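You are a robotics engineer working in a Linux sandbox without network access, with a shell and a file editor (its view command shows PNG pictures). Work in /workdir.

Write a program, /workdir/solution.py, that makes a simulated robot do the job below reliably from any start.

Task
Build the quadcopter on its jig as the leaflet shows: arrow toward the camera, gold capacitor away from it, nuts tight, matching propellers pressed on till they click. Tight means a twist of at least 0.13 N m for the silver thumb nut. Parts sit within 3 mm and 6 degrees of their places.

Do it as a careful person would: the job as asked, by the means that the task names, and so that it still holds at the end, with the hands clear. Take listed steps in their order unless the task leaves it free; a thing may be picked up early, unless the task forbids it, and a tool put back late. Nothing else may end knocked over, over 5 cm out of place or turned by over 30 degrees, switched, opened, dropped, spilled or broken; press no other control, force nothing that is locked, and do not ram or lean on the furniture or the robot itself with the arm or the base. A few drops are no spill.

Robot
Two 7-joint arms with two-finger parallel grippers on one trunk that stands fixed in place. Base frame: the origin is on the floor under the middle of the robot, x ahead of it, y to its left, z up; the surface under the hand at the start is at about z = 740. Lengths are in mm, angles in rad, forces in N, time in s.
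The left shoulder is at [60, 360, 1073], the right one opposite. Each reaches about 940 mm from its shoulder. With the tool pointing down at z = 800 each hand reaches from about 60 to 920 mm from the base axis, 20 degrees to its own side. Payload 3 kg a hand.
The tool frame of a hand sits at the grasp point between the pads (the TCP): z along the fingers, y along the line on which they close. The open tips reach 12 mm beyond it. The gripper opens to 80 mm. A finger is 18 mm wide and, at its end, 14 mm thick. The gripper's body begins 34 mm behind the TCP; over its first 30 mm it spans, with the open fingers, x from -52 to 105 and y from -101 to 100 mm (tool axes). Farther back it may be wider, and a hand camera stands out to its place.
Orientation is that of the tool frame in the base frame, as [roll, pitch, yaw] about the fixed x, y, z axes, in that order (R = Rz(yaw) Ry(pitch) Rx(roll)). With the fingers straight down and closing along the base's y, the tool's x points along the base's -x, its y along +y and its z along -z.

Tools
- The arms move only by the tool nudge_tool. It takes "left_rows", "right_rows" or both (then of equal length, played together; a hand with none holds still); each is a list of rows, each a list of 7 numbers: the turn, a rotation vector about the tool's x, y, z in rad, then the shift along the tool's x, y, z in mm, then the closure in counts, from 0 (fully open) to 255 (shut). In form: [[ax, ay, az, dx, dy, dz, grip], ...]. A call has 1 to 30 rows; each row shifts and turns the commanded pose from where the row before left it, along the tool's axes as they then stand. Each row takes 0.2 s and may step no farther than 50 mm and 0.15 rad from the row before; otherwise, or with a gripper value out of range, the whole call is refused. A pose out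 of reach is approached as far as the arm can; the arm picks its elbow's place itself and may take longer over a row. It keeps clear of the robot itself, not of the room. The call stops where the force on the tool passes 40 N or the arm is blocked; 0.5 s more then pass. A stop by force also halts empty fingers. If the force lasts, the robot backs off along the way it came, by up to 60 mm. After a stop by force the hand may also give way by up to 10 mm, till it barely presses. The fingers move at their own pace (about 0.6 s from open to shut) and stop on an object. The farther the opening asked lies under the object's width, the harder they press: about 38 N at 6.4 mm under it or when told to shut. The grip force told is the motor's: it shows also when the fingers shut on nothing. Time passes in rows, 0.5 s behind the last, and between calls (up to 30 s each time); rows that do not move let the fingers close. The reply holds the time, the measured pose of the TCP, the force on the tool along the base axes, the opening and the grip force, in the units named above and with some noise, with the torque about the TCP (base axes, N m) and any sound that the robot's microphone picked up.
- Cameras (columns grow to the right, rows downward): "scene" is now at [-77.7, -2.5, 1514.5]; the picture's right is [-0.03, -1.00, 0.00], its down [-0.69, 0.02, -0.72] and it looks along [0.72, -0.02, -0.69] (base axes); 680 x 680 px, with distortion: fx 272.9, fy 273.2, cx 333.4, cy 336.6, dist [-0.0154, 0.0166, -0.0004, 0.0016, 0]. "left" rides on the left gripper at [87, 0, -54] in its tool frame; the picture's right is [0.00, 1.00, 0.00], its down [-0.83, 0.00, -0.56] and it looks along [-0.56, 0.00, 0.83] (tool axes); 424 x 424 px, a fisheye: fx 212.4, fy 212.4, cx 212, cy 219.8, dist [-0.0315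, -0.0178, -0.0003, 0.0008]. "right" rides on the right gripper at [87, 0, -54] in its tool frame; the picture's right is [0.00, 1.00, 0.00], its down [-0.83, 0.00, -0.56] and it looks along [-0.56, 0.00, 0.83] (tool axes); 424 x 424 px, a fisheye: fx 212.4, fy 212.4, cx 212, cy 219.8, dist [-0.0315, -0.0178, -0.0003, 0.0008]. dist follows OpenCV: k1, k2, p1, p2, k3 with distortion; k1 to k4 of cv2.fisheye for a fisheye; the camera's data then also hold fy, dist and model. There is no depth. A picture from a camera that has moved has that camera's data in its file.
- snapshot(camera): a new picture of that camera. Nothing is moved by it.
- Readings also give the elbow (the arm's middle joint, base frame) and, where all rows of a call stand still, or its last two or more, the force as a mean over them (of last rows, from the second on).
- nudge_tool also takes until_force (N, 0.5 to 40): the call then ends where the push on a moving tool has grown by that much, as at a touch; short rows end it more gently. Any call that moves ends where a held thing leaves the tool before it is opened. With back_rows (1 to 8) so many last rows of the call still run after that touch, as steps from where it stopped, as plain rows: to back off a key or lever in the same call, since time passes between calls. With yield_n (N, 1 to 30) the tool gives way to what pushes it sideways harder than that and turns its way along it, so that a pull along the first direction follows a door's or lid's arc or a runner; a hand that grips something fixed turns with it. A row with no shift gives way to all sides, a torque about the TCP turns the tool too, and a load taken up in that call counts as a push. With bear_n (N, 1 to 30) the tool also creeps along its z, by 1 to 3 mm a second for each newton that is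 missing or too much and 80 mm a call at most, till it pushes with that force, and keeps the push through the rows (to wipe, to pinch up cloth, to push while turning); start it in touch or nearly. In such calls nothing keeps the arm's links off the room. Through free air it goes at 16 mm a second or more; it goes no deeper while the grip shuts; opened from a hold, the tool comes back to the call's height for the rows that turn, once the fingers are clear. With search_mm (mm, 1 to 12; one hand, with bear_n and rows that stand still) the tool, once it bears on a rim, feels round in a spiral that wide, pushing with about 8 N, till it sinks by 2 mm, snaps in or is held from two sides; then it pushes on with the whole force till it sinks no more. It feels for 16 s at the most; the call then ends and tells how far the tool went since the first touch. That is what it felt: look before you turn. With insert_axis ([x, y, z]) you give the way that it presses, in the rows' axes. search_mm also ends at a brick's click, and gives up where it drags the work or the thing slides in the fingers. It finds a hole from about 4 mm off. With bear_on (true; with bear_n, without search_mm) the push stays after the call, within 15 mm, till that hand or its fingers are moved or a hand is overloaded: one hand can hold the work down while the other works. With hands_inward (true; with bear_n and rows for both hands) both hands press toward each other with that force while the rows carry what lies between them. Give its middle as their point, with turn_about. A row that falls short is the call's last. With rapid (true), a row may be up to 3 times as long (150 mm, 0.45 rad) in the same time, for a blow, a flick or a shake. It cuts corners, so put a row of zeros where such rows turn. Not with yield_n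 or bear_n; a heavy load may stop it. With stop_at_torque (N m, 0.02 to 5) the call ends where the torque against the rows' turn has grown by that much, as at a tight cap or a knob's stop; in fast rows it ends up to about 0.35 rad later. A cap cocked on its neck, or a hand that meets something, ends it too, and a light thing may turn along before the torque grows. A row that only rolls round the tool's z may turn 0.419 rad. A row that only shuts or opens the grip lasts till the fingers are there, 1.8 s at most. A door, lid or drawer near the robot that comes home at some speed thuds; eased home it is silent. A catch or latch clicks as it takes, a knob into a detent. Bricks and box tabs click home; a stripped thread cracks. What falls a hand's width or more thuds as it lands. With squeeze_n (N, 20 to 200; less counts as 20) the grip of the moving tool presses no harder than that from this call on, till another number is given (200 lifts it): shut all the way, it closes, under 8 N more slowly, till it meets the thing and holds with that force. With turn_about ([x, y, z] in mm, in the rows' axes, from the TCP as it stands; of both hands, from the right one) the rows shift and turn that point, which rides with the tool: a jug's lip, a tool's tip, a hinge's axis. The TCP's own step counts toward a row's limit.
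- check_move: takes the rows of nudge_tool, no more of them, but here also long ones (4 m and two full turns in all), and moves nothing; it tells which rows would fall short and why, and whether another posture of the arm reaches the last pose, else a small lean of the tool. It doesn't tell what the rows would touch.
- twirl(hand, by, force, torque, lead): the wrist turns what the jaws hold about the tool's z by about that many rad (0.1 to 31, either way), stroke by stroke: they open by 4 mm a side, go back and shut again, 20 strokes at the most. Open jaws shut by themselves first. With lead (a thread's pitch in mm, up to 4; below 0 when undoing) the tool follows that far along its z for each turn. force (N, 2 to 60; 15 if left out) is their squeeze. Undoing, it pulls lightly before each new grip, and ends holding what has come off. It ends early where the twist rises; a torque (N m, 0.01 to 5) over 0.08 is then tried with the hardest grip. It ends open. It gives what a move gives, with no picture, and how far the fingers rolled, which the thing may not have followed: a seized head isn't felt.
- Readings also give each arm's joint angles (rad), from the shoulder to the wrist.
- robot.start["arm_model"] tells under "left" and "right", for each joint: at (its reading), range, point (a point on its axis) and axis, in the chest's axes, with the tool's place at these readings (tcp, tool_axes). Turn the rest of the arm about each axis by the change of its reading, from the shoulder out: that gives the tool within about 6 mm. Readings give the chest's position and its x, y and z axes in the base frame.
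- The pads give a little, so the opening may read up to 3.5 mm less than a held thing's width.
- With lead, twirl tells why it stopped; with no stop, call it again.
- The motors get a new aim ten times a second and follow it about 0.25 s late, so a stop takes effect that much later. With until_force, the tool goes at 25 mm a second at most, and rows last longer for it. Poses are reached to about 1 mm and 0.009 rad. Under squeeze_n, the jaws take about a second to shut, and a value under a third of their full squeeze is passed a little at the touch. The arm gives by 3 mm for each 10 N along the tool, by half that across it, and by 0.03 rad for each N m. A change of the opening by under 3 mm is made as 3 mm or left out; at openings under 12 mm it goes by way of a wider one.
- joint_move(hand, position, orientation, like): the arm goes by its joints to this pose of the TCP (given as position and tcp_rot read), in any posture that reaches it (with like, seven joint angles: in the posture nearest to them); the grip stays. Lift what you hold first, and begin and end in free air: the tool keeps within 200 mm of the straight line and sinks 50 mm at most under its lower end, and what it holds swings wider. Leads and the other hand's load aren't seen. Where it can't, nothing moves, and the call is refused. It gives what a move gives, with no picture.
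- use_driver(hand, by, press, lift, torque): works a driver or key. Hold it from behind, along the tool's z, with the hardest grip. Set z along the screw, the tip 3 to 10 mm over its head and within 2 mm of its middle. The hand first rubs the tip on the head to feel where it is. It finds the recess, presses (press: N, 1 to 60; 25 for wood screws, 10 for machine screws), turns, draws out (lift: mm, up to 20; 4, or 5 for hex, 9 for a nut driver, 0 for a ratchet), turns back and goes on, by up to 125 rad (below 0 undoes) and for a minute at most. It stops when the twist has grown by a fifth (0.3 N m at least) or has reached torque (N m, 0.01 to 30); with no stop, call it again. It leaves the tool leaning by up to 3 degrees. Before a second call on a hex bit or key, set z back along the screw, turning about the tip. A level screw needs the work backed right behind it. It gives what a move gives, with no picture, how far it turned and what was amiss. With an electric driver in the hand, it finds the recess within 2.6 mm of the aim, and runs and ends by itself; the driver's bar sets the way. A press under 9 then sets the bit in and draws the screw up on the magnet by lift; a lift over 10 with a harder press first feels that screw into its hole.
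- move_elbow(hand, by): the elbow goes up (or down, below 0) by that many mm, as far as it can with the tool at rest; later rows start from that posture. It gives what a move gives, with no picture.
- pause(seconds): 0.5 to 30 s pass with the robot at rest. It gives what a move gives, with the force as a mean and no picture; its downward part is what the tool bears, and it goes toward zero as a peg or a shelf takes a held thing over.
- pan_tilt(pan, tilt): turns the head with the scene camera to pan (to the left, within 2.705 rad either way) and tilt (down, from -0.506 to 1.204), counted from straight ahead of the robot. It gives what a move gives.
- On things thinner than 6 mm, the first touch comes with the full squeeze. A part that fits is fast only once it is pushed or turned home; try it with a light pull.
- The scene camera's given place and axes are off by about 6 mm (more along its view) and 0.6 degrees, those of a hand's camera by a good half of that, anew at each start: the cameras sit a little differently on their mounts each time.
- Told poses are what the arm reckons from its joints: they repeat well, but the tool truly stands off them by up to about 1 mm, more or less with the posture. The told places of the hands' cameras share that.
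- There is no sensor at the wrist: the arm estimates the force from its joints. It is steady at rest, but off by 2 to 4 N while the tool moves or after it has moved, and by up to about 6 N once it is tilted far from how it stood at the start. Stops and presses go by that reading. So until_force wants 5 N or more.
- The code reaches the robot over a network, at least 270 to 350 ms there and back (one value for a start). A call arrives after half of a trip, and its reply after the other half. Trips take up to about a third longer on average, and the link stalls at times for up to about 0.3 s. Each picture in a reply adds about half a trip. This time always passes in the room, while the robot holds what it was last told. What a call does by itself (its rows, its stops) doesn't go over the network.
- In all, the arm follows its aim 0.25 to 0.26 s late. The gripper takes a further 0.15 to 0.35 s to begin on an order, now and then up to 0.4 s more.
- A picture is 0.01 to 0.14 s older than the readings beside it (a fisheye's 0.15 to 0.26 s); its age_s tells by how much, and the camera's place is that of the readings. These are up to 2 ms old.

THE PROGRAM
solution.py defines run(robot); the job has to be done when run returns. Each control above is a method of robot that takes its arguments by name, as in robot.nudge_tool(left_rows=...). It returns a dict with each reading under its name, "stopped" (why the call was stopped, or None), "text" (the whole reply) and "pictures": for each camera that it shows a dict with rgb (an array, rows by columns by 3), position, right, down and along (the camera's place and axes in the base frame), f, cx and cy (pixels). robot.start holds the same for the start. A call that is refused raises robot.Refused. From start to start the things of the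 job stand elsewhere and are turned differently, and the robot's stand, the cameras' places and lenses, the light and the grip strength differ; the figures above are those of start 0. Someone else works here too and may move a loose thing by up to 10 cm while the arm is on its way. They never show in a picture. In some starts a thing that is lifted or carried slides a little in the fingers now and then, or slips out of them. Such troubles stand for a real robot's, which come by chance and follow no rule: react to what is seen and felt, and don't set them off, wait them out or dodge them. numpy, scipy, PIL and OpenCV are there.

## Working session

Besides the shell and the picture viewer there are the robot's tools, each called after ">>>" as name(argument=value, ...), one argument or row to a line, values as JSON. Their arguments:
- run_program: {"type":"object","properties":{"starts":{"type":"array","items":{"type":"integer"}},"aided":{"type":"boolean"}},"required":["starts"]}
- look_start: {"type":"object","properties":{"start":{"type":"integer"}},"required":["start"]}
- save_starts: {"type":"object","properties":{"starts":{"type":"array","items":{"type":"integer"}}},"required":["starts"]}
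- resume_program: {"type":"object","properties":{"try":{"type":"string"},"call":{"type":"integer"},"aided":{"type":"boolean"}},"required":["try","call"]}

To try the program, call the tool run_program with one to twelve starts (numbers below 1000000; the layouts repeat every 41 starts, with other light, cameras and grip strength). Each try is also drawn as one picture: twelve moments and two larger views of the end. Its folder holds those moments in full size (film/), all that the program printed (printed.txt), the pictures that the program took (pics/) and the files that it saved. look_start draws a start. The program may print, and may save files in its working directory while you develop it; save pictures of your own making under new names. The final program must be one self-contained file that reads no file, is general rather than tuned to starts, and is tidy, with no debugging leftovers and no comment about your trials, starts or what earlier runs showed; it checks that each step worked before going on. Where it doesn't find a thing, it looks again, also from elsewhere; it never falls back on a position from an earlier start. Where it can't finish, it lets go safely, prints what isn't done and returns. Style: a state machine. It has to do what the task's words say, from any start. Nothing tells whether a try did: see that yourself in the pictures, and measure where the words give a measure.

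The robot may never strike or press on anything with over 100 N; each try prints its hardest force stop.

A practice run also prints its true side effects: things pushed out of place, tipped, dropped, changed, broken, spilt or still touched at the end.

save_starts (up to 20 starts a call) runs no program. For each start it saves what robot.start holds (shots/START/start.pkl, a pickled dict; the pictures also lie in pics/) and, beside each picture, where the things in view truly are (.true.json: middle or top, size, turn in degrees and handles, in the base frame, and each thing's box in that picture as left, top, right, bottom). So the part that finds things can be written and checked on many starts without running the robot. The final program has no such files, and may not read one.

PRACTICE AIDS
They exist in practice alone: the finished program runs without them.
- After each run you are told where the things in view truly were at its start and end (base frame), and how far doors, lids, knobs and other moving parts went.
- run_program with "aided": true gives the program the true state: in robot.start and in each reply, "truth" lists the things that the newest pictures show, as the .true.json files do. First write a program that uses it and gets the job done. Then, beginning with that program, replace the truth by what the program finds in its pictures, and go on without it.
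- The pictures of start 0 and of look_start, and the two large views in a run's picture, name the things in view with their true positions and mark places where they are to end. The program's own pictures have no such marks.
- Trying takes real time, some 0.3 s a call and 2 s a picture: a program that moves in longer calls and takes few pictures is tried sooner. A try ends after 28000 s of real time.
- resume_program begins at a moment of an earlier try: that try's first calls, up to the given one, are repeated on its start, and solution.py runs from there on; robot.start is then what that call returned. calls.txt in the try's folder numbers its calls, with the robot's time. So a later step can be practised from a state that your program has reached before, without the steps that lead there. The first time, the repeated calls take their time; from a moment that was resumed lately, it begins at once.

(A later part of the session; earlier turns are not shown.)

```bash
cd /workdir && cat src/f_job.py
```

```text
# ---------------------------------------------------------------- the job

TABLE_GUESS = 740.0
HOVER = 5.0                     # of a part over the posts that take it
TOUCH, PRESS = 7.0, 33.0        # N
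SNUG, FIRM = 0.2, 0.35          # N m
THREAD_PITCH = 0.8
TRIES = 9
# Where to look over the table, for the left hand and mirrored for the right: x, y, heading, lean.
SURVEY = [(620, 70, 0, 0), (660, 250, 0, 0), (660, 440, 0, 0), (840, 410, 0, 0.35), (850, 190, 0, 0.35)]
WIDER_SURVEY = [(760, 170, -1.3, 0), (760, 380, -1.3, 0), (680, 560, 0, 0), (840, 550, 0, 0.35), (760, 380, 1.0, 0)]
# How to look at one place from all sides: heading, lean.
SIDES = [(0, 0.45), (0, 0), (1.2, 0), (-1.2, 0.25), (-1.9, 0), (-3.0, -0.1)]


class Job:
    """The state machine. Each state is a method that returns the next one."""

    def __init__(self, robot):
        self.robot = robot
        self.hands = [Hand(robot, "left"), Hand(robot, "right")]
        self.hand = self.hands[0]
        self.steps = leaflet()
        self.table = TABLE_GUESS
        self.jig = self.ground = None
        self.loose = []
        self.step = self.thing = self.move = None
        self.held = None        # the part's pose in the tool's frame
        self.seat = None        # where it is to go, as the hand that holds it sees it
        self.lost = None        # where a part was last, that is now unaccounted for
        self.mishaps = []
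        self.tries = self.misses = 0

    def run(self):
        state = self.find_jig
        while state:
            try:
                state = state()
            except Dropped:
                state = self.recover
            except self.robot.Refused as refusal:
                print(f"The robot refused a call: {refusal}")
                state = None
        self.finish()

    # -------- what is known of the table

    def fixed(self):
        return [thing for thing in [self.jig] + [step.part for step in self.steps] if thing]

    def scene(self, *without):
        return [thing.shape for thing in self.fixed() + self.loose if thing not in without]

    def surroundings(self, *without):
        points = [thing.frame for thing in self.fixed() + self.loose if thing not in without]
        points += [self.ground.wood(), self.ground.leaflet(self.jig.place[0, 3] + 115)]
        return Surroundings(np.vstack(points), self.table, self.mishaps)

    def base(self):
        return self.step.base.part if self.step.base else self.jig

    def target(self):
        return self.base().place @ self.step.seat

    def is_missing(self, kind):
        needed = sum(step.kind is kind and not step.part for step in self.steps)
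        return needed > sum(thing.kind is kind for thing in self.loose)

    def is_seated(self, thing):
        seat = thing.kind.like(self.target(), thing.place)
        off = thing.middle - apply(seat, thing.kind.middle)
        return (length(off[:2]) < 2.7 and -5 < off[2] < self.step.play
                and length(step_of(inv(seat) @ thing.place)[3:]) < np.radians(5.5))

    def review(self, views):
        """Account for the known things in the views, and forget those that are gone from their places."""
        for view in views:
            view.explain([thing.shape for thing in self.fixed()])
        for thing in list(self.loose):
            score = likeness([view for view in views if view.shows(thing.middle, 300)], thing.kind, thing.place)
            if score is not None and score < 0.08:
                self.loose.remove(thing)
        for view in views:
            view.explain([thing.shape for thing in self.loose])

    def add_missing(self, views):
        """Take in the parts that are unaccounted for, and the lie of the table."""
        for kind in filter(self.is_missing, KINDS):
            self.loose += discover(views, kind, self.scene(), self.table, tumbled=self.tries and kind is self.step.kind)
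        for view in views:
            self.ground.add(view)

    def rests(self, thing):
        """The stations on the bare table where a part can be set down, cheapest first."""
        kind, surroundings = thing.kind, self.surroundings(thing)
        room = self.ground.bare(surroundings.points)
        spots = self.ground.points[::4, ::4][room[::4, ::4] > 25]
        costs = (4 + 100 / room[self.ground.cells(spots)]
                 + (length(spots - thing.middle) + length(spots - self.target()[:3, 3])) / 200)
        for number, yaw in itertools.product(np.argsort(costs), np.arange(0, kind.period or 0.1, np.pi / 4)):
            place = flat(*spots[number], yaw) @ pose(-kind.middle * (1, 1, 0))
            if room[self.ground.cells(apply(place, kind.frame))].min() > 14:
                yield Station(kind, place, surroundings, costs[number])

    # -------- moves that several states make

    def park(self, hand):
        goal = tool_pose((440, 540 * hand.sign, self.table + 280), 0)
        if length((hand.tool - goal)[:3, 3]) > 20:
            hand.travel(goal, self.table + 150)

    def travel(self, hand, goal):
        """Go there over all that lies on the table, with the other hand out of the way."""
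        self.park(self.hands[hand is self.hands[0]])
        top = max([self.table + BOLT_TOP] + [thing.frame[:, 2].max() for thing in self.fixed() + self.loose])
        bulk = [solid.corners for solid in hand_hull(SHUT, round(hand.opening))]
        if hand.load:
            bulk.append(apply(self.held, self.thing.kind.frame))
        lowest = min((np.vstack(bulk) @ tool[2, :3]).min() for tool in (hand.aim, goal))
        return hand.travel(goal, top - lowest + (13 if hand.load else 40), pace=25 if hand.load else 40)

    def is_free(self, hand, tool, surroundings):
        return hand.spare_reach(tool) > 3 and surroundings.clearance(tool, SHUT, round(hand.opening)) > 8

    def tour(self, hand, tools):
        """The views from these poses."""
        hand.opening, views = OPEN, []
        for tool in tools:
            if self.ground is None or self.is_free(hand, tool, self.surroundings()):
                self.travel(hand, tool)
                views.append(hand.look())
        return views

    def overlook(self, hand, vantages):
        return self.tour(hand, [looking_at((x, y * hand.sign, self.table), heading * hand.sign, lean, 255)
                                for x, y, heading, lean in vantages])

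    def circle(self, hand, point, distance):
        middle = (*point[:2], self.table + FRAME_TOP)
        return self.tour(hand, [looking_at(middle, heading * hand.sign, lean, distance) for heading, lean in SIDES])

    def back_off(self):
        """Open the fingers a little, and lift the hand straight up."""
        self.hand.set_fingers(self.move.grip.opening)
        self.hand.move(raised(self.hand.aim, 42), pace=14)

    def holding(self, place):
        """The tool's pose that has the held part at this place."""
        return self.thing.kind.like(place, self.move.put @ self.held) @ inv(self.held)

    def above_seat(self):
        return (self.hand.tool @ self.held)[2, 3] - self.seat[2, 3]

    def retry(self, why, state=None):
        """Count a mishap, and go on with the given state or take the step up again from its start."""
        print(f"{self.step.name}: {why}")
        self.tries += 1
        return state or self.take_stock

    # -------- getting to know the place

    def find_jig(self):
        for vantage in [(750, 30, 0, 0.1)] + SURVEY + WIDER_SURVEY:
            for hand in self.hands:
                found = discover(self.overlook(hand, [vantage]), JIG, [], self.table)
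                if found:
                    self.jig = Thing(JIG, flat(*found[0].place[:2, 3], self.table, yaw_of(found[0].place)))
                    return self.calibrate
        print("The jig is nowhere to be seen.")
        return None

    def calibrate(self):
        places = []
        for hand in self.hands:
            views = self.circle(hand, self.jig.place[:3, 3], 165)
            result = calibrate(views, self.jig.place)
            result = result or calibrate(views + self.circle(hand, self.jig.place[:3, 3], 200), self.jig.place)
            if not result:
                print(f"The {hand.side} camera doesn't make out the jig.")
                return None
            hand.mount, self.jig.place = result
            places.append(self.jig.place)
        self.jig.place = places[0] @ step(step_of(inv(places[0]) @ places[1]) / 2)
        self.table = self.jig.place[2, 3]
        return self.survey

    def survey(self):
        views = [view for hand in self.hands[::-1] for view in self.overlook(hand, SURVEY)]
        self.ground = Ground(self.table)
        self.review(views)
        self.add_missing(views)
        return self.next_step

    # -------- finding a part

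    def next_step(self):
        self.step = next((step for step in self.steps if not step.part), None)
        self.tries, self.lost, self.mishaps = 0, None, []
        return self.step and self.take_stock

    def take_stock(self):
        return self.search if self.is_missing(self.step.kind) else self.choose_part

    def search(self):
        """Look from more and more places until all parts of the wanted kind are accounted for."""
        hands = sorted(self.hands, key=lambda hand: hand is not self.hand)
        rounds = [(self.circle, hand, self.lost, 190) for hand in hands if self.lost is not None]
        rounds += [(self.overlook, hand, vantages) for vantages in (SURVEY, WIDER_SURVEY) for hand in hands]
        rounds += [(self.circle, hand, self.jig.place[:3, 3] + (0, 70 * hand.sign, 0), 190) for hand in hands]
        for look, *where in rounds:
            views = look(*where)
            self.review(views)
            self.add_missing(views)
            if not self.is_missing(self.step.kind):
                break
        return self.choose_part

    def choose_part(self):
        """Settle which part goes on next and how, unless one sits on the seat already."""
        step_, target = self.step, self.target()
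        things = sorted((thing for thing in self.loose if thing.kind is step_.kind),
                        key=lambda thing: length((thing.place - target)[:2, 3]))
        seated = things and self.is_seated(things[0])
        if seated and step_.fast:
            step_.part = things[0]
            self.loose.remove(step_.part)
            return self.next_step
        if self.tries >= TRIES:
            return None
        choices = [(hand, grip) for grip in grips(step_.kind) for hand in self.hands]
        for self.thing in things[:1] if seated else things:
            surroundings = self.surroundings(self.thing)
            source, seat = (Station(step_.kind, place, surroundings) for place in (self.thing.place, target))
            if seated:
                # A nut is turned about the hand's axis, so only the upright grip will do.
                self.move = link(source, source, choices[:2] if step_.kind is NUT else choices, 90)
            else:
                self.move = plan(choices, source, seat, self.rests(self.thing), tilt_of(self.thing.place) < 0.02)
            if self.move:
                self.hand = self.move.hand
                return self.measure_part
        self.loose = [thing for thing in self.loose if thing not in things]
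        self.tries += 2
        return self.retry("there is no way to take the part where it lies" if things else "the part isn't to be seen")

    def measure_part(self):
        """Look at the part from two sides, the second time from right over the grip."""
        hand, thing, kind, move = self.hand, self.thing, self.thing.kind, self.move
        hand.opening = move.grip.opening
        above, surroundings = raised(move.pick, 45), self.surroundings()
        level = flat(0, 0, 0, heading_of(above))
        aside = [pose(apply(level, shift)) @ above for shift in
                 ((70, 0, 20), (50, 0, 45), (0, 60, 15), (0, -60, 15), (-15, 60, 40), (-15, -60, 40), (-50, 0, 20))]
        aside = next((tool for tool in aside if self.is_free(hand, tool, surroundings)), raised(above, 60))
        self.travel(hand, aside)
        views = [hand.look()]
        hand.move(pose((*above[:2, 3], aside[2, 3]), above[:3, :3]), above)
        views.append(hand.look())
        self.loose.remove(thing)
        self.review(views)
        sway = kind.sway * (tilt_of(thing.place) > 0.02)
        place, agreed = pinpoint(views, kind, [thing.place], self.scene(), self.table, sway)
        if agreed < AGREED or (likeness(views[-1:], kind, place) or 1) < 0.08:
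            self.lost, state = thing.middle, self.retry("the part isn't where it was seen")
            self.add_missing(views)
            return state
        pick = kind.like(place, thing.place) @ inv(thing.place) @ move.pick
        change, move.pick, thing.place = step_of(inv(move.pick) @ pick), pick, place
        self.loose.append(thing)
        for view in views:
            view.explain([thing.shape])
        self.add_missing(views)
        if np.abs(change / ([5] * 3 + [0.1] * 3)).max() > 1 or not self.is_clear(pick):
            return self.retry("the part lies differently than it seemed")
        return self.grasp

    def is_clear(self, pick):
        grip = self.move.grip
        return self.surroundings(self.thing).clearance(pick, grip.width, grip.opening) > -1.5

    # -------- moving a part

    def grasp(self):
        hand, thing, grip, pick = self.hand, self.thing, self.move.grip, self.move.pick
        hand.move(raised(pick, 40))
        blocked = hand.move(raised(pick, 14), pace=5, until_force=TOUCH)["stopped"]
        blocked = blocked or hand.move(pick, pace=2.5, until_force=TOUCH)["stopped"]
        if not blocked:
            hand.settle(pick)
        if length((hand.tool - pick)[:3, 3]) < 3.5:
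            hand.set_fingers(SHUT)
        if abs(hand.gap - grip.width + 1) > 3:
            self.mishaps.append(pick)
            self.back_off()
            return self.retry("the fingers didn't get round the part as they should")
        self.held = inv(hand.tool) @ thing.kind.like(thing.place, pick @ inv(grip.tool))
        self.held[1, 3] = inv(grip.tool)[1, 3]
        hand.load, self.misses = grip.width, 0
        self.loose.remove(thing)
        if self.is_seated(thing):
            self.seat = self.target()
            return self.tighten if thing.kind is NUT else self.press_home
        hand.move(raised(hand.aim, 12), pace=4)
        return self.set_down if self.move.aside else self.carry

    def recover(self):
        """Get the empty hand clear of where the part fell."""
        self.lost = self.hand.tool[:3, 3]
        self.back_off()
        return self.retry("the part slipped out of the fingers")

    def set_aside(self):
        """Find a rest for the part in the fingers."""
        self.thing.place = self.hand.tool @ self.held
        stances = (rest.stance(self.hand, self.move.grip) for rest in self.rests(self.thing))
        self.move.put = next(filter(None, stances), (0, self.move.pick))[1]
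        return self.set_down

    def set_down(self):
        hand, put = self.hand, self.move.put
        self.travel(hand, raised(put, 16))
        if hand.move(raised(put, 1), pace=1.5, until_force=TOUCH)["stopped"]:
            hand.move(raised(hand.aim, 1.5))
        self.thing.place = put @ inv(self.move.grip.tool)
        self.loose.append(self.thing)
        self.back_off()
        self.tries += 0.5
        return self.take_stock

    def carry(self):
        if self.travel(self.hand, raised(self.holding(self.target()), self.step.post + HOVER)):
            return self.align
        self.mishaps.append(self.move.put)
        return self.retry("the hand didn't get over the seat", self.set_aside)

    # -------- fitting a part

    def check_hold(self, view):
        """Bring the part's pose in the fingers up to date; tells whether it is still held squarely."""
        solids, place, pads = self.thing.kind.solids, view.tool @ self.held, view.tool @ pose((0, 0, 6))
        fits = [refine([view], place, solids, [], [0.3, 0.5, 0.3, 0.01, 0.01, 0.02], pads, (5, 3, 2))]
        for slide in (0, 3, 6):
            slid, agreed = refine([view], raised(place, -slide), solids, [], [1, 0.5, 2, 0.01, 0.06, 0.02], pads)
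            fits.append((slid, agreed - 0.12))
        place, agreed = max(fits, key=lambda fit: fit[1])
        if agreed > 0.3:
            self.held = inv(view.tool) @ place
        return agreed > 0.3 and length(step_of(self.held @ self.move.grip.tool)[3:]) < 0.14

    def align(self):
        """Put the part right over its posts, by pictures that show both."""
        hand, base, views = self.hand, self.base(), []
        start, spreads = hand.aim, [0.4] * 3 + [0.001] * 3
        if self.step.base:
            # The blades hide the motor, and its arm has some play on the bolt.
            spreads = [0.6, 2, 0.4, 0.001, 0.001, 0.02]
            for side in (22, -22):
                hand.move(raised(start @ pose((0, side, 0)), 6), pace=20)
                views.append(hand.look())
            hand.move(start, pace=20)
        views.append(hand.look())
        if not self.check_hold(views[-1]):
            return self.retry("the part has slid in the fingers", self.set_aside)
        for view in views:
            view.hand = view.tool, view.hand[1] + [solid.moved(self.held) for solid in self.thing.kind.solids]
        place, agreed = refine(views, base.place, base.kind.solids, self.scene(base), spreads)
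        if self.step.base and agreed > AGREED:
            base.place = place
        self.seat = (place if agreed > AGREED else base.place) @ self.step.seat
        hover = raised(self.holding(self.seat), self.step.post + HOVER)
        hand.move(hover)
        hand.settle(hover)
        return self.insert

    def insert(self):
        """Lower the part till it touches; where that is too early, feel for the holes."""
        hand, step_ = self.hand, self.step
        hand.move(raised(self.holding(self.seat), -2), pace=1.5, until_force=TOUCH)
        if self.above_seat() > step_.play:
            hand.stay(2, bear_n=10, search_mm=3, insert_axis=[float(way) for way in -hand.tool[2, :3]])
        if self.above_seat() <= step_.play:
            return self.press_home if step_.base else self.let_go
        hand.move(raised(hand.aim, step_.post + HOVER - self.above_seat()), pace=3)
        self.misses += 1
        return self.retry("the part doesn't go down on its posts", self.align if self.misses < 2 else self.set_aside)

    def press_home(self):
        """Press the propeller down harder and harder till it clicks, giving way to what pushes sideways."""
        hand = self.hand
        hand.heard = ""
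        for _ in range(16):
            reply = hand.move(pose((*0.08 * hand.force[:2], -2.5)) @ hand.aim, pace=1)
            if "snap" in hand.heard or hand.force[2] > PRESS or reply["stopped"]:
                break
        hand.stay(2)
        for _ in range(5):
            if hand.force[2] > TOUCH:
                hand.move(raised(hand.aim, 0.45 * hand.force[2]), pace=2)
        self.step.fast = "snap" in hand.heard
        return self.let_go if self.step.fast else self.retry("the propeller didn't click", self.let_go)

    def tighten(self):
        """Run the nut down till it has resisted twice in a row, then give it a last stroke with the hardest grip."""
        hand, total, stops = self.hand, 0, 0
        while total < 70 and stops < 2:
            rolled, resisted = hand.twirl(by=5 if stops else 31, force=30, torque=SNUG, lead=THREAD_PITCH)
            total += max(rolled, 3)
            stops = (stops * (rolled < 1) + 1) * resisted
        if stops < 2:
            return self.retry("the nut doesn't get tight", self.let_go)
        hand.twirl(by=1.2, force=60, torque=FIRM)
        self.step.fast, self.step.play = True, 2.5
        return self.let_go

    def let_go(self):
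        self.thing.place = raised(self.seat, np.clip(self.above_seat(), 0, self.step.play - 2.5))
        self.back_off()
        return self.inspect

    def inspect(self):
        """See where the part has ended."""
        thing = self.thing
        sideways = 2 if thing.kind in ARMS.values() else 0.4
        thing.place, agreed = refine([self.hand.look()], thing.place, thing.kind.solids, self.scene(),
                                     [0.4, sideways, 2, 0.01, 0.01, 0.02])
        thing.place = righted(thing.place, thing.kind.middle)
        if agreed > 0.3 and self.is_seated(thing):
            self.loose.append(thing)
            return self.choose_part
        self.lost = thing.middle
        return self.retry("the part doesn't seem to sit on its seat")

    def finish(self):
        hand = self.hand
        if hand.load:
            hand.load = 0
            hand.move(raised(hand.aim, self.table - hand.aim[2, 3]), pace=4, until_force=TOUCH)
            self.back_off()
        for hand in self.hands:
            self.park(hand)
        undone = [step.name for step in self.steps if not step.part]
        print("Not done: " + ", ".join(undone) if undone else "The quadcopter is built.")


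def run(robot):
    Job(robot).run()
```

```bash
cd /workdir && cat src/d_hand.py
```

```text
# ---------------------------------------------------------------- moving

ARM_LENGTH, WRIST_BACK, WRIST_OUT = 719.0, 207.0, 88.0
TWIST_RANGE = np.radians([-203, 105])
PLAY = np.array([0.55] * 3 + [0.005] * 3)       # how far the tool may rest from its commanded pose
SHUT, OPEN = 0.0, 80.0


def tool_pose(position, heading, lean=0.0):
    """Fingers down and the camera looking along heading; lean swings the finger tips that way."""
    return flat(*position, heading) @ spin((0, np.pi - lean, 0))


def looking_at(target, heading, lean, distance):
    """The tool's pose from which its camera has the target in view, clear of the fingers."""
    sight = np.array([-np.sin(0.42), 0, np.cos(0.42)])
    return tool_pose(target, heading, lean) @ pose(-distance * sight - MOUNT[:3, 3])


def heading_of(tool):
    return float(np.arctan2(-tool[0, 1], tool[1, 1]))


class Dropped(Exception):
    """The part has slipped out of the fingers."""


class Hand:
    """One arm with its gripper and camera."""

    def __init__(self, robot, side):
        self.robot, self.side = robot, side
        self.sign = 1 if side == "left" else -1
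        self.shoulder = np.add(robot.start["chest position"], robot.start["arm_model"][side]["point"][0])
        self.mount = MOUNT
        self.opening = OPEN
        self.load = 0           # the width of what it holds
        self.heard = ""
        self.aim = np.eye(4)
        self._read(robot.start)
        self.aim = self.tool

    def _read(self, reply):
        turn = Rotation.from_euler("xyz", reply[f"{self.side}_tcp_rot"]).as_matrix()
        self.tool = pose(reply[f"{self.side}_position"], turn)
        self.gap = reply[f"{self.side}_finger_gap"]
        self.force = np.array(reply[f"{self.side}_force"])
        self.heard += reply.get("heard") or ""
        self.aim = self.tool @ step(np.clip(step_of(inv(self.tool) @ self.aim), -PLAY, PLAY))
        return reply

    def _shoulder_from(self, tools):
        return np.einsum("...ji,...j->i...", tools[..., :3, :3], self.shoulder - tools[..., :3, 3])

    def twist(self, tools):
        """The last joint's angle with the tool at these poses."""
        x, y, _ = self._shoulder_from(tools)
        middle = TWIST_RANGE.mean()
        return wrap(np.arctan2(self.sign * y, x) - middle) + middle

    def spare_reach(self, tools):
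        """How many mm the arm could still stretch at these poses (below 0: it doesn't get there)."""
        x, y, z = self._shoulder_from(tools)
        allowed = (np.abs(self.twist(tools) - TWIST_RANGE.mean()) < np.ptp(TWIST_RANGE) / 2)
        allowed &= self.sign * tools[..., 1, 3] > -280
        return np.where(allowed, ARM_LENGTH - np.hypot(np.hypot(x, y) - WRIST_OUT, z + WRIST_BACK), -1)

    def _parts(self, tool):
        """A pose as position, heading and tilt, with the heading counted the way the wrist can turn."""
        x, y, _ = tool[:3, 3] - self.shoulder
        about = np.arctan2(y, x) + self.sign * self.twist(tool)
        heading = about + wrap(heading_of(tool) - about)
        return np.concatenate([tool[:3, 3], [heading], step_of(inv(tool_pose((0, 0, 0), heading)) @ tool)[3:]])

    def _play(self, poses, **options):
        """Send the rows that lead through these poses."""
        grip = round(255 * (1 - self.opening / OPEN))
        for first in range(0, len(poses), 30):
            chain = [self.aim] + poses[first:first + 30]
            rows = [[*map(float, np.roll(step_of(inv(a) @ b), 3)), grip] for a, b in zip(chain, chain[1:])]
            self.aim = chain[-1]
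            reply = self._read(self.robot.nudge_tool(**{f"{self.side}_rows": rows}, **options))
            if self.load and (self.gap < self.load - 6 or "left the tool" in (reply["stopped"] or "")):
                raise Dropped
            if reply["stopped"]:
                break
        return reply

    def move(self, *goals, pace=40.0, **options):
        """Go straight from goal to goal, at most pace mm a row."""
        poses, start = [], self._parts(self.aim)
        for goal in goals:
            end = self._parts(goal)
            turn = abs(end[3] - start[3]) + length(end[4:] - start[4:])
            rows = int(max(length(end[:3] - start[:3]) / pace, turn / 0.125)) + 1
            poses += [tool_pose(part[:3], part[3]) @ spin(part[4:]) for part in np.linspace(start, end, rows + 1)[1:]]
            start = end
        return self._play(poses, **options)

    def stay(self, rows=1, **options):
        return self._play([self.aim] * rows, **options)

    def off(self, goal):
        """How far the tool is from a pose, in units of its play."""
        return np.abs(step_of(inv(self.tool) @ goal) / PLAY).max()

    def settle(self, goal):
        """Take up what is left of the way to the goal; tells whether the tool is there."""
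        for _ in range(3):
            if self.off(goal) < 1.15:
                break
            self.move(goal)
        return self.off(goal) < 3

    def travel(self, goal, height, pace=40.0):
        """Go up to that height, across on the robot's side of the work, and down to the goal."""
        def over(tool, radius=np.inf):
            out = tool[:2, 3] - self.shoulder[:2]
            spot = self.shoulder[:2] + out * min(1, radius / length(out))
            return pose((*spot, max(height, tool[2, 3])), tool[:3, :3])

        way = [over(self.aim), over(goal), goal]
        if abs(self._parts(goal)[3] - self._parts(self.aim)[3]) > 0.3 or length((goal - self.aim)[:2, 3]) > 120:
            way[1:1] = [over(self.aim, 730), over(goal, 730)]
        return not self.move(*way, pace=pace)["stopped"] and self.settle(goal)

    def set_fingers(self, opening):
        self.opening, self.load = opening, 0
        return self.stay(2)

    def twirl(self, **options):
        """Tells how far the fingers rolled, and whether they met the torque asked for."""
        reply = self._read(self.robot.twirl(hand=self.side, **options))
        self.opening, self.load = self.gap, 0
        return reply["fingers rolled"], "torque asked" in (reply["stopped"] or "")

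    def look(self):
        return View(self.robot.snapshot(camera=self.side)["pictures"][self.side], self.gap, self.mount)
```

```bash
cd /workdir && cat src/a_geom.py src/b_models.py
```

```text
import itertools
from dataclasses import dataclass
from functools import cached_property, lru_cache

import cv2
import numpy as np
from scipy.spatial import cKDTree
from scipy.spatial.transform import Rotation

# ---------------------------------------------------------------- poses (4 x 4 matrices, mm)


def pose(position=(0, 0, 0), rotation=None):
    matrix = np.eye(4)
    matrix[:3, 3] = position
    if rotation is not None:
        matrix[:3, :3] = rotation
    return matrix


def spin(vector):
    """A pure turn by a rotation vector."""
    return pose(rotation=Rotation.from_rotvec(vector).as_matrix())


def flat(x, y, z=0.0, yaw=0.0):
    """An upright pose."""
    return pose((x, y, z)) @ spin((0, 0, yaw))


def step(vector):
    """A pose from three shifts and a rotation vector."""
    return pose(vector[:3]) @ spin(vector[3:])


def step_of(matrix):
    return np.append(matrix[:3, 3], Rotation.from_matrix(matrix[:3, :3]).as_rotvec())


def inv(matrix):
    back = matrix[:3, :3].T
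    return pose(-back @ matrix[:3, 3], back)


def apply(matrix, points):
    return np.asarray(points, float) @ matrix[:3, :3].T + matrix[:3, 3]


def yaw_of(matrix):
    return float(np.arctan2(matrix[1, 0], matrix[0, 0]))


def wrap(angle, period=2 * np.pi):
    return (angle + period / 2) % period - period / 2


def raised(matrix, height):
    return pose((0, 0, height)) @ matrix


def length(vector):
    return np.linalg.norm(vector, axis=-1)


def about(matrix, point, change):
    """The pose after a change in the base's axes that is made about this point of it."""
    pivot = apply(matrix, point)
    return pose(pivot) @ change @ pose(-pivot) @ matrix


def tilt_of(matrix):
    return float(np.arccos(np.clip(matrix[2, 2], -1, 1)))


def righted(matrix, point, share=1.0):
    """The pose with a share of its tilt taken out, about this point of it."""
    axis = np.cross(matrix[:3, 2], (0, 0, 1)) + (1e-9, 0, 0)
    return about(matrix, point, spin(axis / length(axis) * tilt_of(matrix) * share))


# ---------------------------------------------------------------- shapes


class Solid:
    """A convex prism or frustum: two rings of corners, joined by side faces, of one stuff."""

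    def __init__(self, low, high, stuff, smooth=False):
        self.low, self.high = np.asarray(low, float), np.asarray(high, float)
        self.stuff, self.smooth = stuff, smooth
        self.corners = np.vstack([self.low, self.high])
        self.middle = self.corners.mean(0)
        self.radius = length(self.corners - self.middle).max()
        along = np.roll(self.low + self.high, -1, 0) - self.low - self.high
        caps = [np.cross(ring - self.middle, np.roll(ring, -1, 0) - self.middle).sum(0)
                for ring in (self.low, self.high)]
        normals = np.vstack([np.cross(along, self.high - self.low), caps])
        anchors = np.vstack([self.low, self.low[:1], self.high[:1]])
        normals *= (np.sign(((anchors - self.middle) * normals).sum(1)) / length(normals))[:, None]
        self.normals, self.offsets = normals, (self.corners @ normals.T).max(0)

    def moved(self, matrix):
        return Solid(apply(matrix, self.low), apply(matrix, self.high), self.stuff, self.smooth)

    def entry(self, origin, rays):
        """How far each ray goes before it enters the solid (inf: it misses)."""
        far = np.full(len(rays), np.inf)
        toward = self.middle - origin
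        near = np.flatnonzero(toward @ toward - (rays @ toward) ** 2 < self.radius ** 2)
        if len(near):
            slope = rays[near] @ self.normals.T
            reach = (self.offsets - self.normals @ origin) / np.where(slope == 0, 1e-12, slope)
            enter = np.where(slope < 0, reach, -np.inf).max(1)
            leave = np.where(slope >= 0, reach, np.inf).min(1)
            far[near] = np.where((enter <= leave) & (enter > 0), enter, np.inf)
        return far

    def gap(self, points):
        """A lower bound of each point's distance from the solid (below 0: inside)."""
        return (points @ self.normals.T - self.offsets).max(1)

    def normals_at(self, points):
        return self.normals[(points @ self.normals.T - self.offsets).argmax(-1)]

    def wires(self):
        """Points along its edges, at most 4 mm apart."""
        n = len(self.low)
        every = max(n // 8, 1)
        pairs = [(ring[i], ring[(i + every) % n]) for ring in (self.low, self.high) for i in range(0, n, every)]
        pairs += list(zip(self.low[::every], self.high[::every]))
        return np.vstack([np.linspace(a, b, int(length(b - a) / 4) + 1, endpoint=False) for a, b in pairs])

    def outlines(self, eye):
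        """The edges that can show from eye, each as a chain of corner numbers."""
        n = len(self.low)
        ring = np.append(np.arange(n), 0)
        faces_eye = self.normals[:n] @ eye > self.offsets[:n]
        before = np.roll(faces_eye, 1)
        uprights = np.flatnonzero(faces_eye != before if self.smooth else faces_eye | before)
        return [ring, ring + n] + [np.array([i, i + n]) for i in uprights]


def prism(outline, z0, z1, stuff, smooth=False):
    outline = np.asarray(outline, float)
    low, high = (np.column_stack([outline, np.full(len(outline), z)]) for z in (z0, z1))
    return Solid(low, high, stuff, smooth)


def box(x0, x1, y0, y1, z0, z1, stuff):
    return prism([(x0, y0), (x1, y0), (x1, y1), (x0, y1)], z0, z1, stuff)


def rod(x, y, radius, z0, z1, stuff, top_radius=None, sides=32):
    angles = np.arange(sides) * 2 * np.pi / sides
    rings = [np.column_stack([x + r * np.cos(angles), y + r * np.sin(angles), np.full(sides, z)])
             for r, z in ((radius, z0), (top_radius or radius, z1))]
    return Solid(*rings, stuff, smooth=True)


def rounded_square(half, corner, z0, z1, stuff):
    outline = [((half - corner) * np.sign(np.cos(q * np.pi / 2 + 0.7)) + corner * np.cos(angle),
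                (half - corner) * np.sign(np.sin(q * np.pi / 2 + 0.7)) + corner * np.sin(angle))
               for q in range(4) for angle in (q + np.linspace(0, 1, 6)) * np.pi / 2]
    return prism(outline, z0, z1, stuff, smooth=True)


# ---------------------------------------------------------------- what the things look like

# Brightness and two hues (see tint), then the spread of the brightness and of the hues.
LOOKS = {
    "vague": (0, 0, 0, 1e3, 1e3),
    "table": (-0.74, -0.051, -0.067, 0.3, 0.018),
    "wood": (-0.7, 0.065, 0.12, 0.35, 0.028),
    "paper": (-0.15, 0.004, 0.02, 0.25, 0.02),
    "grey": (-0.42, -0.004, -0.005, 0.27, 0.014),
    "black": (-1.36, 0.003, 0.003, 0.27, 0.03),
    "pad": (-1.12, -0.004, -0.005, 0.22, 0.02),
    "finger": (-0.04, -0.005, -0.005, 0.22, 0.018),
    "steel": (-0.3, 0, 0, 0.4, 0.02),
    "silver": (-0.23, 0.005, 0.012, 0.3, 0.022),
    "white": (-0.05, 0.004, 0.02, 0.27, 0.02),
    "gold": (-0.42, 0.088, 0.263, 0.3, 0.04),
    "amber": (-0.55, 0.158, 0.194, 0.3, 0.04),
    "green": (-0.62, -0.2, 0.17, 0.33, 0.05),
    "orange": (-0.5, 0.255, 0.228, 0.33, 0.05),
    "red": (-1.15, 0.43, 0.24, 0.35, 0.08),
    "blue": (-1.0, -0.06, -0.165, 0.3, 0.05),
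    "board": (-0.91, -0.175, 0.04, 0.3, 0.05),
    "hole": (-1.8, 0.07, 0.08, 0.45, 0.1),
}

CORNERS = [(1, 1), (1, -1), (-1, -1), (-1, 1)]
BOLT, BOLT_TOP = 32.0, 71.5
PIN, PIN_TOP = 15.25, 50.0
FRAME_TOP = 22.0
MOTOR_OUT = 124.8
TRAY_TOP = 8.0


def jig_solids():
    """The jig with the frame on it. The origin is on the table; the frame's camera looks along -x."""
    solids = [box(-49.9, 49.9, -49.9, 49.9, 0, 18, "grey"),
              rounded_square(41.9, 8.4, 18, FRAME_TOP, "black"),
              box(40, 73.3, -11.6, 11.6, 18, FRAME_TOP, "black"),
              box(51.9, 73.8, -8, 8, 20.1, 29.4, "gold"),
              box(-77.4, -40, -14.4, 14.4, 18, FRAME_TOP, "black"),
              box(-74, -53, -10, 10, 20, 40, "black"),
              box(-86, -74, -7, 7, 22, 37, "vague")]
    for side in (1, -1):
        solids += [box(-24, 24, 42.2 * side, 49 * side, 18, 24.3, "grey"),
                   box(-74.8, -52.1, 9.8 * side, 13.5 * side, FRAME_TOP, 41.5, "amber")]
    for sx, sy in CORNERS:
        outward = flat(0, 0, 0, np.arctan2(sy, sx))
        solids += [box(42.2 * sx, 49 * sx, 15.9 * sy, 26.1 * sy, 18, 24.3, "grey"),
                   box(50, 113.6, -11, 11, 0, 4.8, "grey").moved(outward),
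                   box(112.6, 134.7, -10.9, 10.9, 0, 21.2, "grey").moved(outward),
                   rod(sx * BOLT, sy * BOLT, 2.56, FRAME_TOP, 60.4, "vague", sides=12),
                   rod(sx * BOLT, sy * BOLT, 2.69, 60.4, 71.2, "steel", sides=12),
                   rod(sx * PIN, sy * PIN, 1.36, FRAME_TOP, 36, "vague", sides=12),
                   rod(sx * PIN, sy * PIN, 1.36, 36, 49.8, "steel", sides=12)]
    return solids


def arm_solids(colour):
    """A motor arm. The origin is under the motor's shaft; the bar points along -x."""
    return [box(-111.8, -10, -7.5, 7.5, 0, 5.95, "black"),
            box(-43, -26.8, -7.67, 7.67, -0.1, 6.8, colour),
            rod(0, 0, 13.4, 0, 18.8, "black"),
            rod(0, 0, 14.06, 18.8, 21.9, colour),
            rod(0, 0, 14.06, 21.9, 23.8, colour, top_radius=12.1),
            rod(0, 0, 10.5, 23.8, 23.85, "vague", sides=12),
            rod(0, 0, 1.94, 23.8, 32, "steel", sides=12),
            rod(BOLT * 2 ** 0.5 - MOTOR_OUT, 0, 2.43, 5.95, 5.97, "hole", sides=16),
            rod(PIN * 2 ** 0.5 - MOTOR_OUT, 0, 1.46, 5.95, 5.97, "hole", sides=16)]


def propeller_solids(colour, blade_pitch):
    edge = [(7, 3.85), (14, 6.42), (23, 8.22), (34, 8.86), (45, 7.45), (55, 5.3), (62.7, 1.73)]
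    blade = prism(edge + [(x, -y) for x, y in edge[::-1]], -0.4, 0.4, colour, smooth=True)
    hub = [(0, 8.58), (14.06, 8.58), (17, 6.71), (19, 4.05), (19.94, 2)]
    return ([rod(0, 0, r0, z0, z1, colour, top_radius=r1) for (z0, r0), (z1, r1) in zip(hub, hub[1:])]
            + [blade.moved(flat(0, 0, 6.2, yaw) @ spin((blade_pitch, 0, 0))) for yaw in (0, np.pi)])


def grommets(height):
    return [solid for sx, sy in CORNERS for solid in (
        rod(sx * PIN, sy * PIN, 3.45, 0, height, "gold", sides=16),
        rod(sx * PIN, sy * PIN, 1.62, height, height + 0.02, "hole", sides=12))]


def speed_controller_solids():
    """The gold capacitor lies toward +x."""
    capacitor = rod(0, 0, 3.86, -8.84, 8.84, "gold", sides=16)
    return [rounded_square(20.9, 3.4, 4.1, 5.9, "blue"),
            box(-9.94, 9.94, -20.95, 20.95, 5.9, 8.87, "white"),
            capacitor.moved(pose((25.2, 0, 5.3)) @ spin((np.pi / 2, 0, 0)))] + grommets(9.75)


def flight_controller_solids():
    """The arrow points toward -x."""
    return [rounded_square(19.4, 3.5, 3.7, 5.6, "board"),
            box(-7.07, 7.07, 12.9, 19.55, 5.6, 8.9, "white"),
            box(-7.07, 7.07, -19.55, -12.9, 5.6, 8.9, "white"),
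            box(-5.7, 5.3, -3.17, 3.17, 5.6, 5.8, "white"),
            prism([(-5.7, -8.43), (-5.7, 8.43), (-17.2, 0)], 5.6, 5.8, "white"),
            box(8.05, 15.9, -3.93, 3.93, 5.6, 6.4, "black")] + grommets(9.5)


def plate_solids():
    return ([rounded_square(40.6, 7.7, 0, 3.5, "black"), rod(0, 0, 12.06, 3.5, 13.85, "white"),
             rod(0, 0, 12.06, 13.85, 15.1, "white", top_radius=11.06)]
            + [rod(sx * BOLT, sy * BOLT, 2.6, 3.5, 3.52, "vague", sides=16) for sx, sy in CORNERS])


def bore(radius, height):
    return [rod(0, 0, radius, z, z + 0.02, "hole", sides=16) for z in (-0.02, height)]


def sleeve_solids():
    return [rod(0, 0, 5.77, 0, 30.1, "red")] + bore(2.53, 30.1)


def nut_solids():
    return [rod(0, 0, 5.5, 0, 5, "silver"), rod(0, 0, 9.14, 5, 15.1, "silver")] + bore(2.59, 15.1)


@dataclass(frozen=True)
class Hold:
    """A place on a part where the fingers can take it."""
    width: float                # between the fingers
    depth: float                # how high over the part's foot the finger tips end
    along: float = 0            # where along the part's x
    headings: tuple = (0,)      # how the hand may be turned against the part, in degrees
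    cost: float = 0


@dataclass(eq=False)
class Kind:
    name: str
    solids: list
    mark: str                   # the stuff by which it is spotted
    mark_area: float
    period: float               # the turn after which it looks the same (0: it is round)
    holds: tuple = ()
    sway: float = 0.35          # how far it may lean from standing or lying, once it has fallen
    reversible: bool = False

    @cached_property
    def frame(self):
        """Points along all its edges."""
        return np.vstack([solid.wires() for solid in self.solids])

    @cached_property
    def middle(self):
        return (self.frame.min(0) + self.frame.max(0)) / 2

    @cached_property
    def size(self):
        return length(self.frame - self.middle).max()

    @cached_property
    def skin(self):
        """Points on its surface, with their normals and stuffs. Small patches get more than their share."""
        even = np.arange(60000)[:, None] * 1.2207440846 ** -np.arange(1.0, 4) % 1
        points = self.frame.min(0) - 1 + even * (np.ptp(self.frame, axis=0) + 2)
        gaps = np.array([solid.gap(points) for solid in self.solids]).T
        found = {}
        for point, gap in zip(points[np.abs(gaps.min(1) - 0.3) < 0.3], gaps[np.abs(gaps.min(1) - 0.3) < 0.3]):
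            solid = self.solids[gap.argmin()]
            normal = solid.normals_at(point)
            if solid.stuff not in ("vague", "hole"):
                found.setdefault(solid.stuff, []).append((point - gap.min() * normal, normal))
        scale = 200 / sum(len(patch) ** 0.6 for patch in found.values())
        chosen = [(*sample, stuff) for stuff, patch in found.items()
                  for sample in patch[:round(scale * len(patch) ** 0.6)]]
        return [np.array(column) for column in zip(*chosen)]

    def turns(self):
        """The turns that leave it as it is."""
        return [flat(0, 0, 0, yaw) for yaw in np.arange(0, 2 * np.pi - 0.01, self.period or np.pi / 12)]

    def like(self, place, wanted):
        """The pose that is the same as place for such a part, and nearest to the wanted one."""
        yaw = yaw_of(inv(place) @ wanted)
        return place @ flat(0, 0, 0, yaw - wrap(yaw, self.period) if self.period else yaw)

    def way_up(self, place):
        if self.reversible and place[2, 2] < 0:
            return about(place, self.middle, spin(np.pi * place[:3, 0]))
        return place


def motor_arm(colour):
    bar = [Hold(15, depth, along, (0, 180), 0.7 * (depth > 0) + abs(along + 48) / 10)
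           for depth in (-3, 0.8) for along in (-48, -54, -42)]
    return Kind(f"{colour} motor arm", arm_solids(colour), colour, 450, 2 * np.pi,
                (*bar, Hold(27.5, 7.5, 0, (90, 270), 12)))


def propeller(colour, blade_pitch):
    return Kind(f"{colour} propeller", propeller_solids(colour, blade_pitch), colour, 1300, np.pi,
                (Hold(17.2, 3, 0, (0, 12, -12, 22, -22)), Hold(17.2, 6, 0, (0, 22, -22, 30, -30), 5),
                 Hold(17.2, 9.5, 0, (90, 50, 130), 14)))


JIG = Kind("jig", jig_solids(), "gold", 400, 2 * np.pi)
ARMS = {colour: motor_arm(colour) for colour in ("green", "orange")}
PROPELLERS = {"green": propeller("green", -0.33), "orange": propeller("orange", 0.33)}
SPEED_CONTROLLER = Kind("speed controller", speed_controller_solids(), "white", 700, 2 * np.pi,
                        (Hold(41.8, 1.5, 0, (0, 180)),))
FLIGHT_CONTROLLER = Kind("flight controller", flight_controller_solids(), "board", 700, 2 * np.pi,
                         (*(Hold(39, 1.5, along, (0, 180), abs(along) / 8) for along in (0, -5, 5)),
                          Hold(38.8, 1.5, 0, (90, 270), 3)))
SLEEVE = Kind("red sleeve", sleeve_solids(), "red", 280, 0, (Hold(11.5, 14),), reversible=True)
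PLATE = Kind("top plate", plate_solids(), "white", 520, np.pi / 2, (Hold(24.1, 4.8, 0, (0, 20, -20, 45)),))
NUT = Kind("thumb nut", nut_solids(), "silver", 230, 0, (Hold(18.3, 5.5),), sway=0)
KINDS = [*ARMS.values(), *PROPELLERS.values(), PLATE, SPEED_CONTROLLER, FLIGHT_CONTROLLER, SLEEVE, NUT]


@dataclass(eq=False)
class Thing:
    kind: Kind
    place: np.ndarray

    @property
    def shape(self):
        return self.place, self.kind.solids

    @property
    def middle(self):
        return apply(self.place, self.kind.middle)

    @property
    def frame(self):
        return apply(self.place, self.kind.frame)


@dataclass(eq=False)
class Step:
    """A part to fit."""
    name: str
    kind: Kind
    seat: np.ndarray            # where its foot ends
    post: float                 # how far the posts that take it stand out there
    play: float = 2.5           # how high over its seat it may stop when it is put on
    base: "Step" = None         # the step whose part carries this one, where the jig doesn't
    fast: bool = True           # false as long as it has yet to be tightened or clicked
    part: Thing = None          # the part, once it sits there


def leaflet():
    """The steps of the leaflet, in its order."""
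    arms, sleeves, nuts, propellers = [], [], [], []
    arm_top = FRAME_TOP + 6

    def on_jig(name, kind, seat, post_top=BOLT_TOP, **more):
        return Step(name, kind, seat, post_top - seat[2, 3], **more)

    for (sx, sy), corner in zip(CORNERS, ("far left", "far right", "near right", "near left")):
        colour = "green" if sx == sy else "orange"
        outward = flat(0, 0, FRAME_TOP, np.arctan2(sy, sx))
        arms.append(on_jig(f"{corner} motor arm", ARMS[colour], outward @ flat(MOTOR_OUT, 0)))
        sleeves.append(on_jig(f"{corner} sleeve", SLEEVE, flat(sx * BOLT, sy * BOLT, arm_top)))
        nuts.append(on_jig(f"{corner} nut", NUT, flat(sx * BOLT, sy * BOLT, arm_top + 33.5), play=6.5, fast=False))
        propellers.append(Step(f"{corner} propeller", PROPELLERS[colour], flat(0, 0, 24), 9, 4, arms[-1], False))
    boards = [on_jig(kind.name, kind, flat(0, 0, foot), PIN_TOP)
              for kind, foot in ((SPEED_CONTROLLER, arm_top), (FLIGHT_CONTROLLER, arm_top + 9.8))]
    plate = on_jig(PLATE.name, PLATE, flat(0, 0, arm_top + 30))
    # The far left propeller goes on last, as it would be in the way of a hand that reaches behind the jig.
    return arms + boards + sleeves + [plate] + nuts + propellers[1:] + propellers[:1]


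@lru_cache(maxsize=64)
def hand_solids(gap):
    """The hand as its own camera sees it, in the tool's frame."""
    solids = [box(-14.1, 14.1, -100, 100, -90, -33.55, "finger")]
    for side in (1, -1):
        def ring(half, inner, outer, z):
            return [(x, side * (gap / 2 + y), z) for x, y in
                    ((0.2 - half, inner), (0.2 + half, inner), (0.2 + half, outer), (0.2 - half, outer))]

        solids += [Solid(ring(8.75, 0, 3, -4.7), ring(8.75, 0, 3, 10.65), "vague"),
                   Solid(ring(8.7, 3, 9.4, -4.65), ring(8.7, 3, 9.4, 10.6), "pad"),
                   Solid(ring(8.7, 9.4, 14.4, -5), ring(8.7, 9.4, 14.4, 10.7), "finger"),
                   Solid(ring(9.1, 8, 15.5, -5), ring(10.25, 18, 26.1, -22.75), "finger"),
                   Solid(ring(10.4, 11.6, 25.2, -34), ring(10.4, 11.6, 25.2, -22.75), "finger")]
    return solids


@lru_cache(maxsize=64)
def hand_hull(narrow, wide):
    """The room that the hand takes, in the tool's frame, with the fingers anywhere between two gaps."""
    lens = prism([(68, -60), (90, -44), (106, -64), (86, -84)], -16, 16, "black")
    solids = [box(-21, 21, -101, 101, -110, -33.5, "finger"), box(-53, 0, -28, 28, -100, -45, "black"),
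              lens.moved(spin((np.pi / 2, 0, 0))), box(0, 90, -8, 8, -100, -62, "black"),
              rod(0, 0, 50, -260, -95, "finger", sides=12)]
    for side in (1, -1):
        inner, outer = side * narrow / 2, side * (wide / 2 + 15.5)
        link = prism([(inner, -5), (outer, -5), (outer + 11 * side, -22), (outer + 11 * side, -34), (inner, -34)],
                     -10.5, 10.5, "finger")
        solids += [box(-9, 9, inner, outer, -6, 12, "pad"),
                   link.moved(pose(rotation=[[0, 0, 1], [1, 0, 0], [0, 1, 0]]))]
    return solids
```

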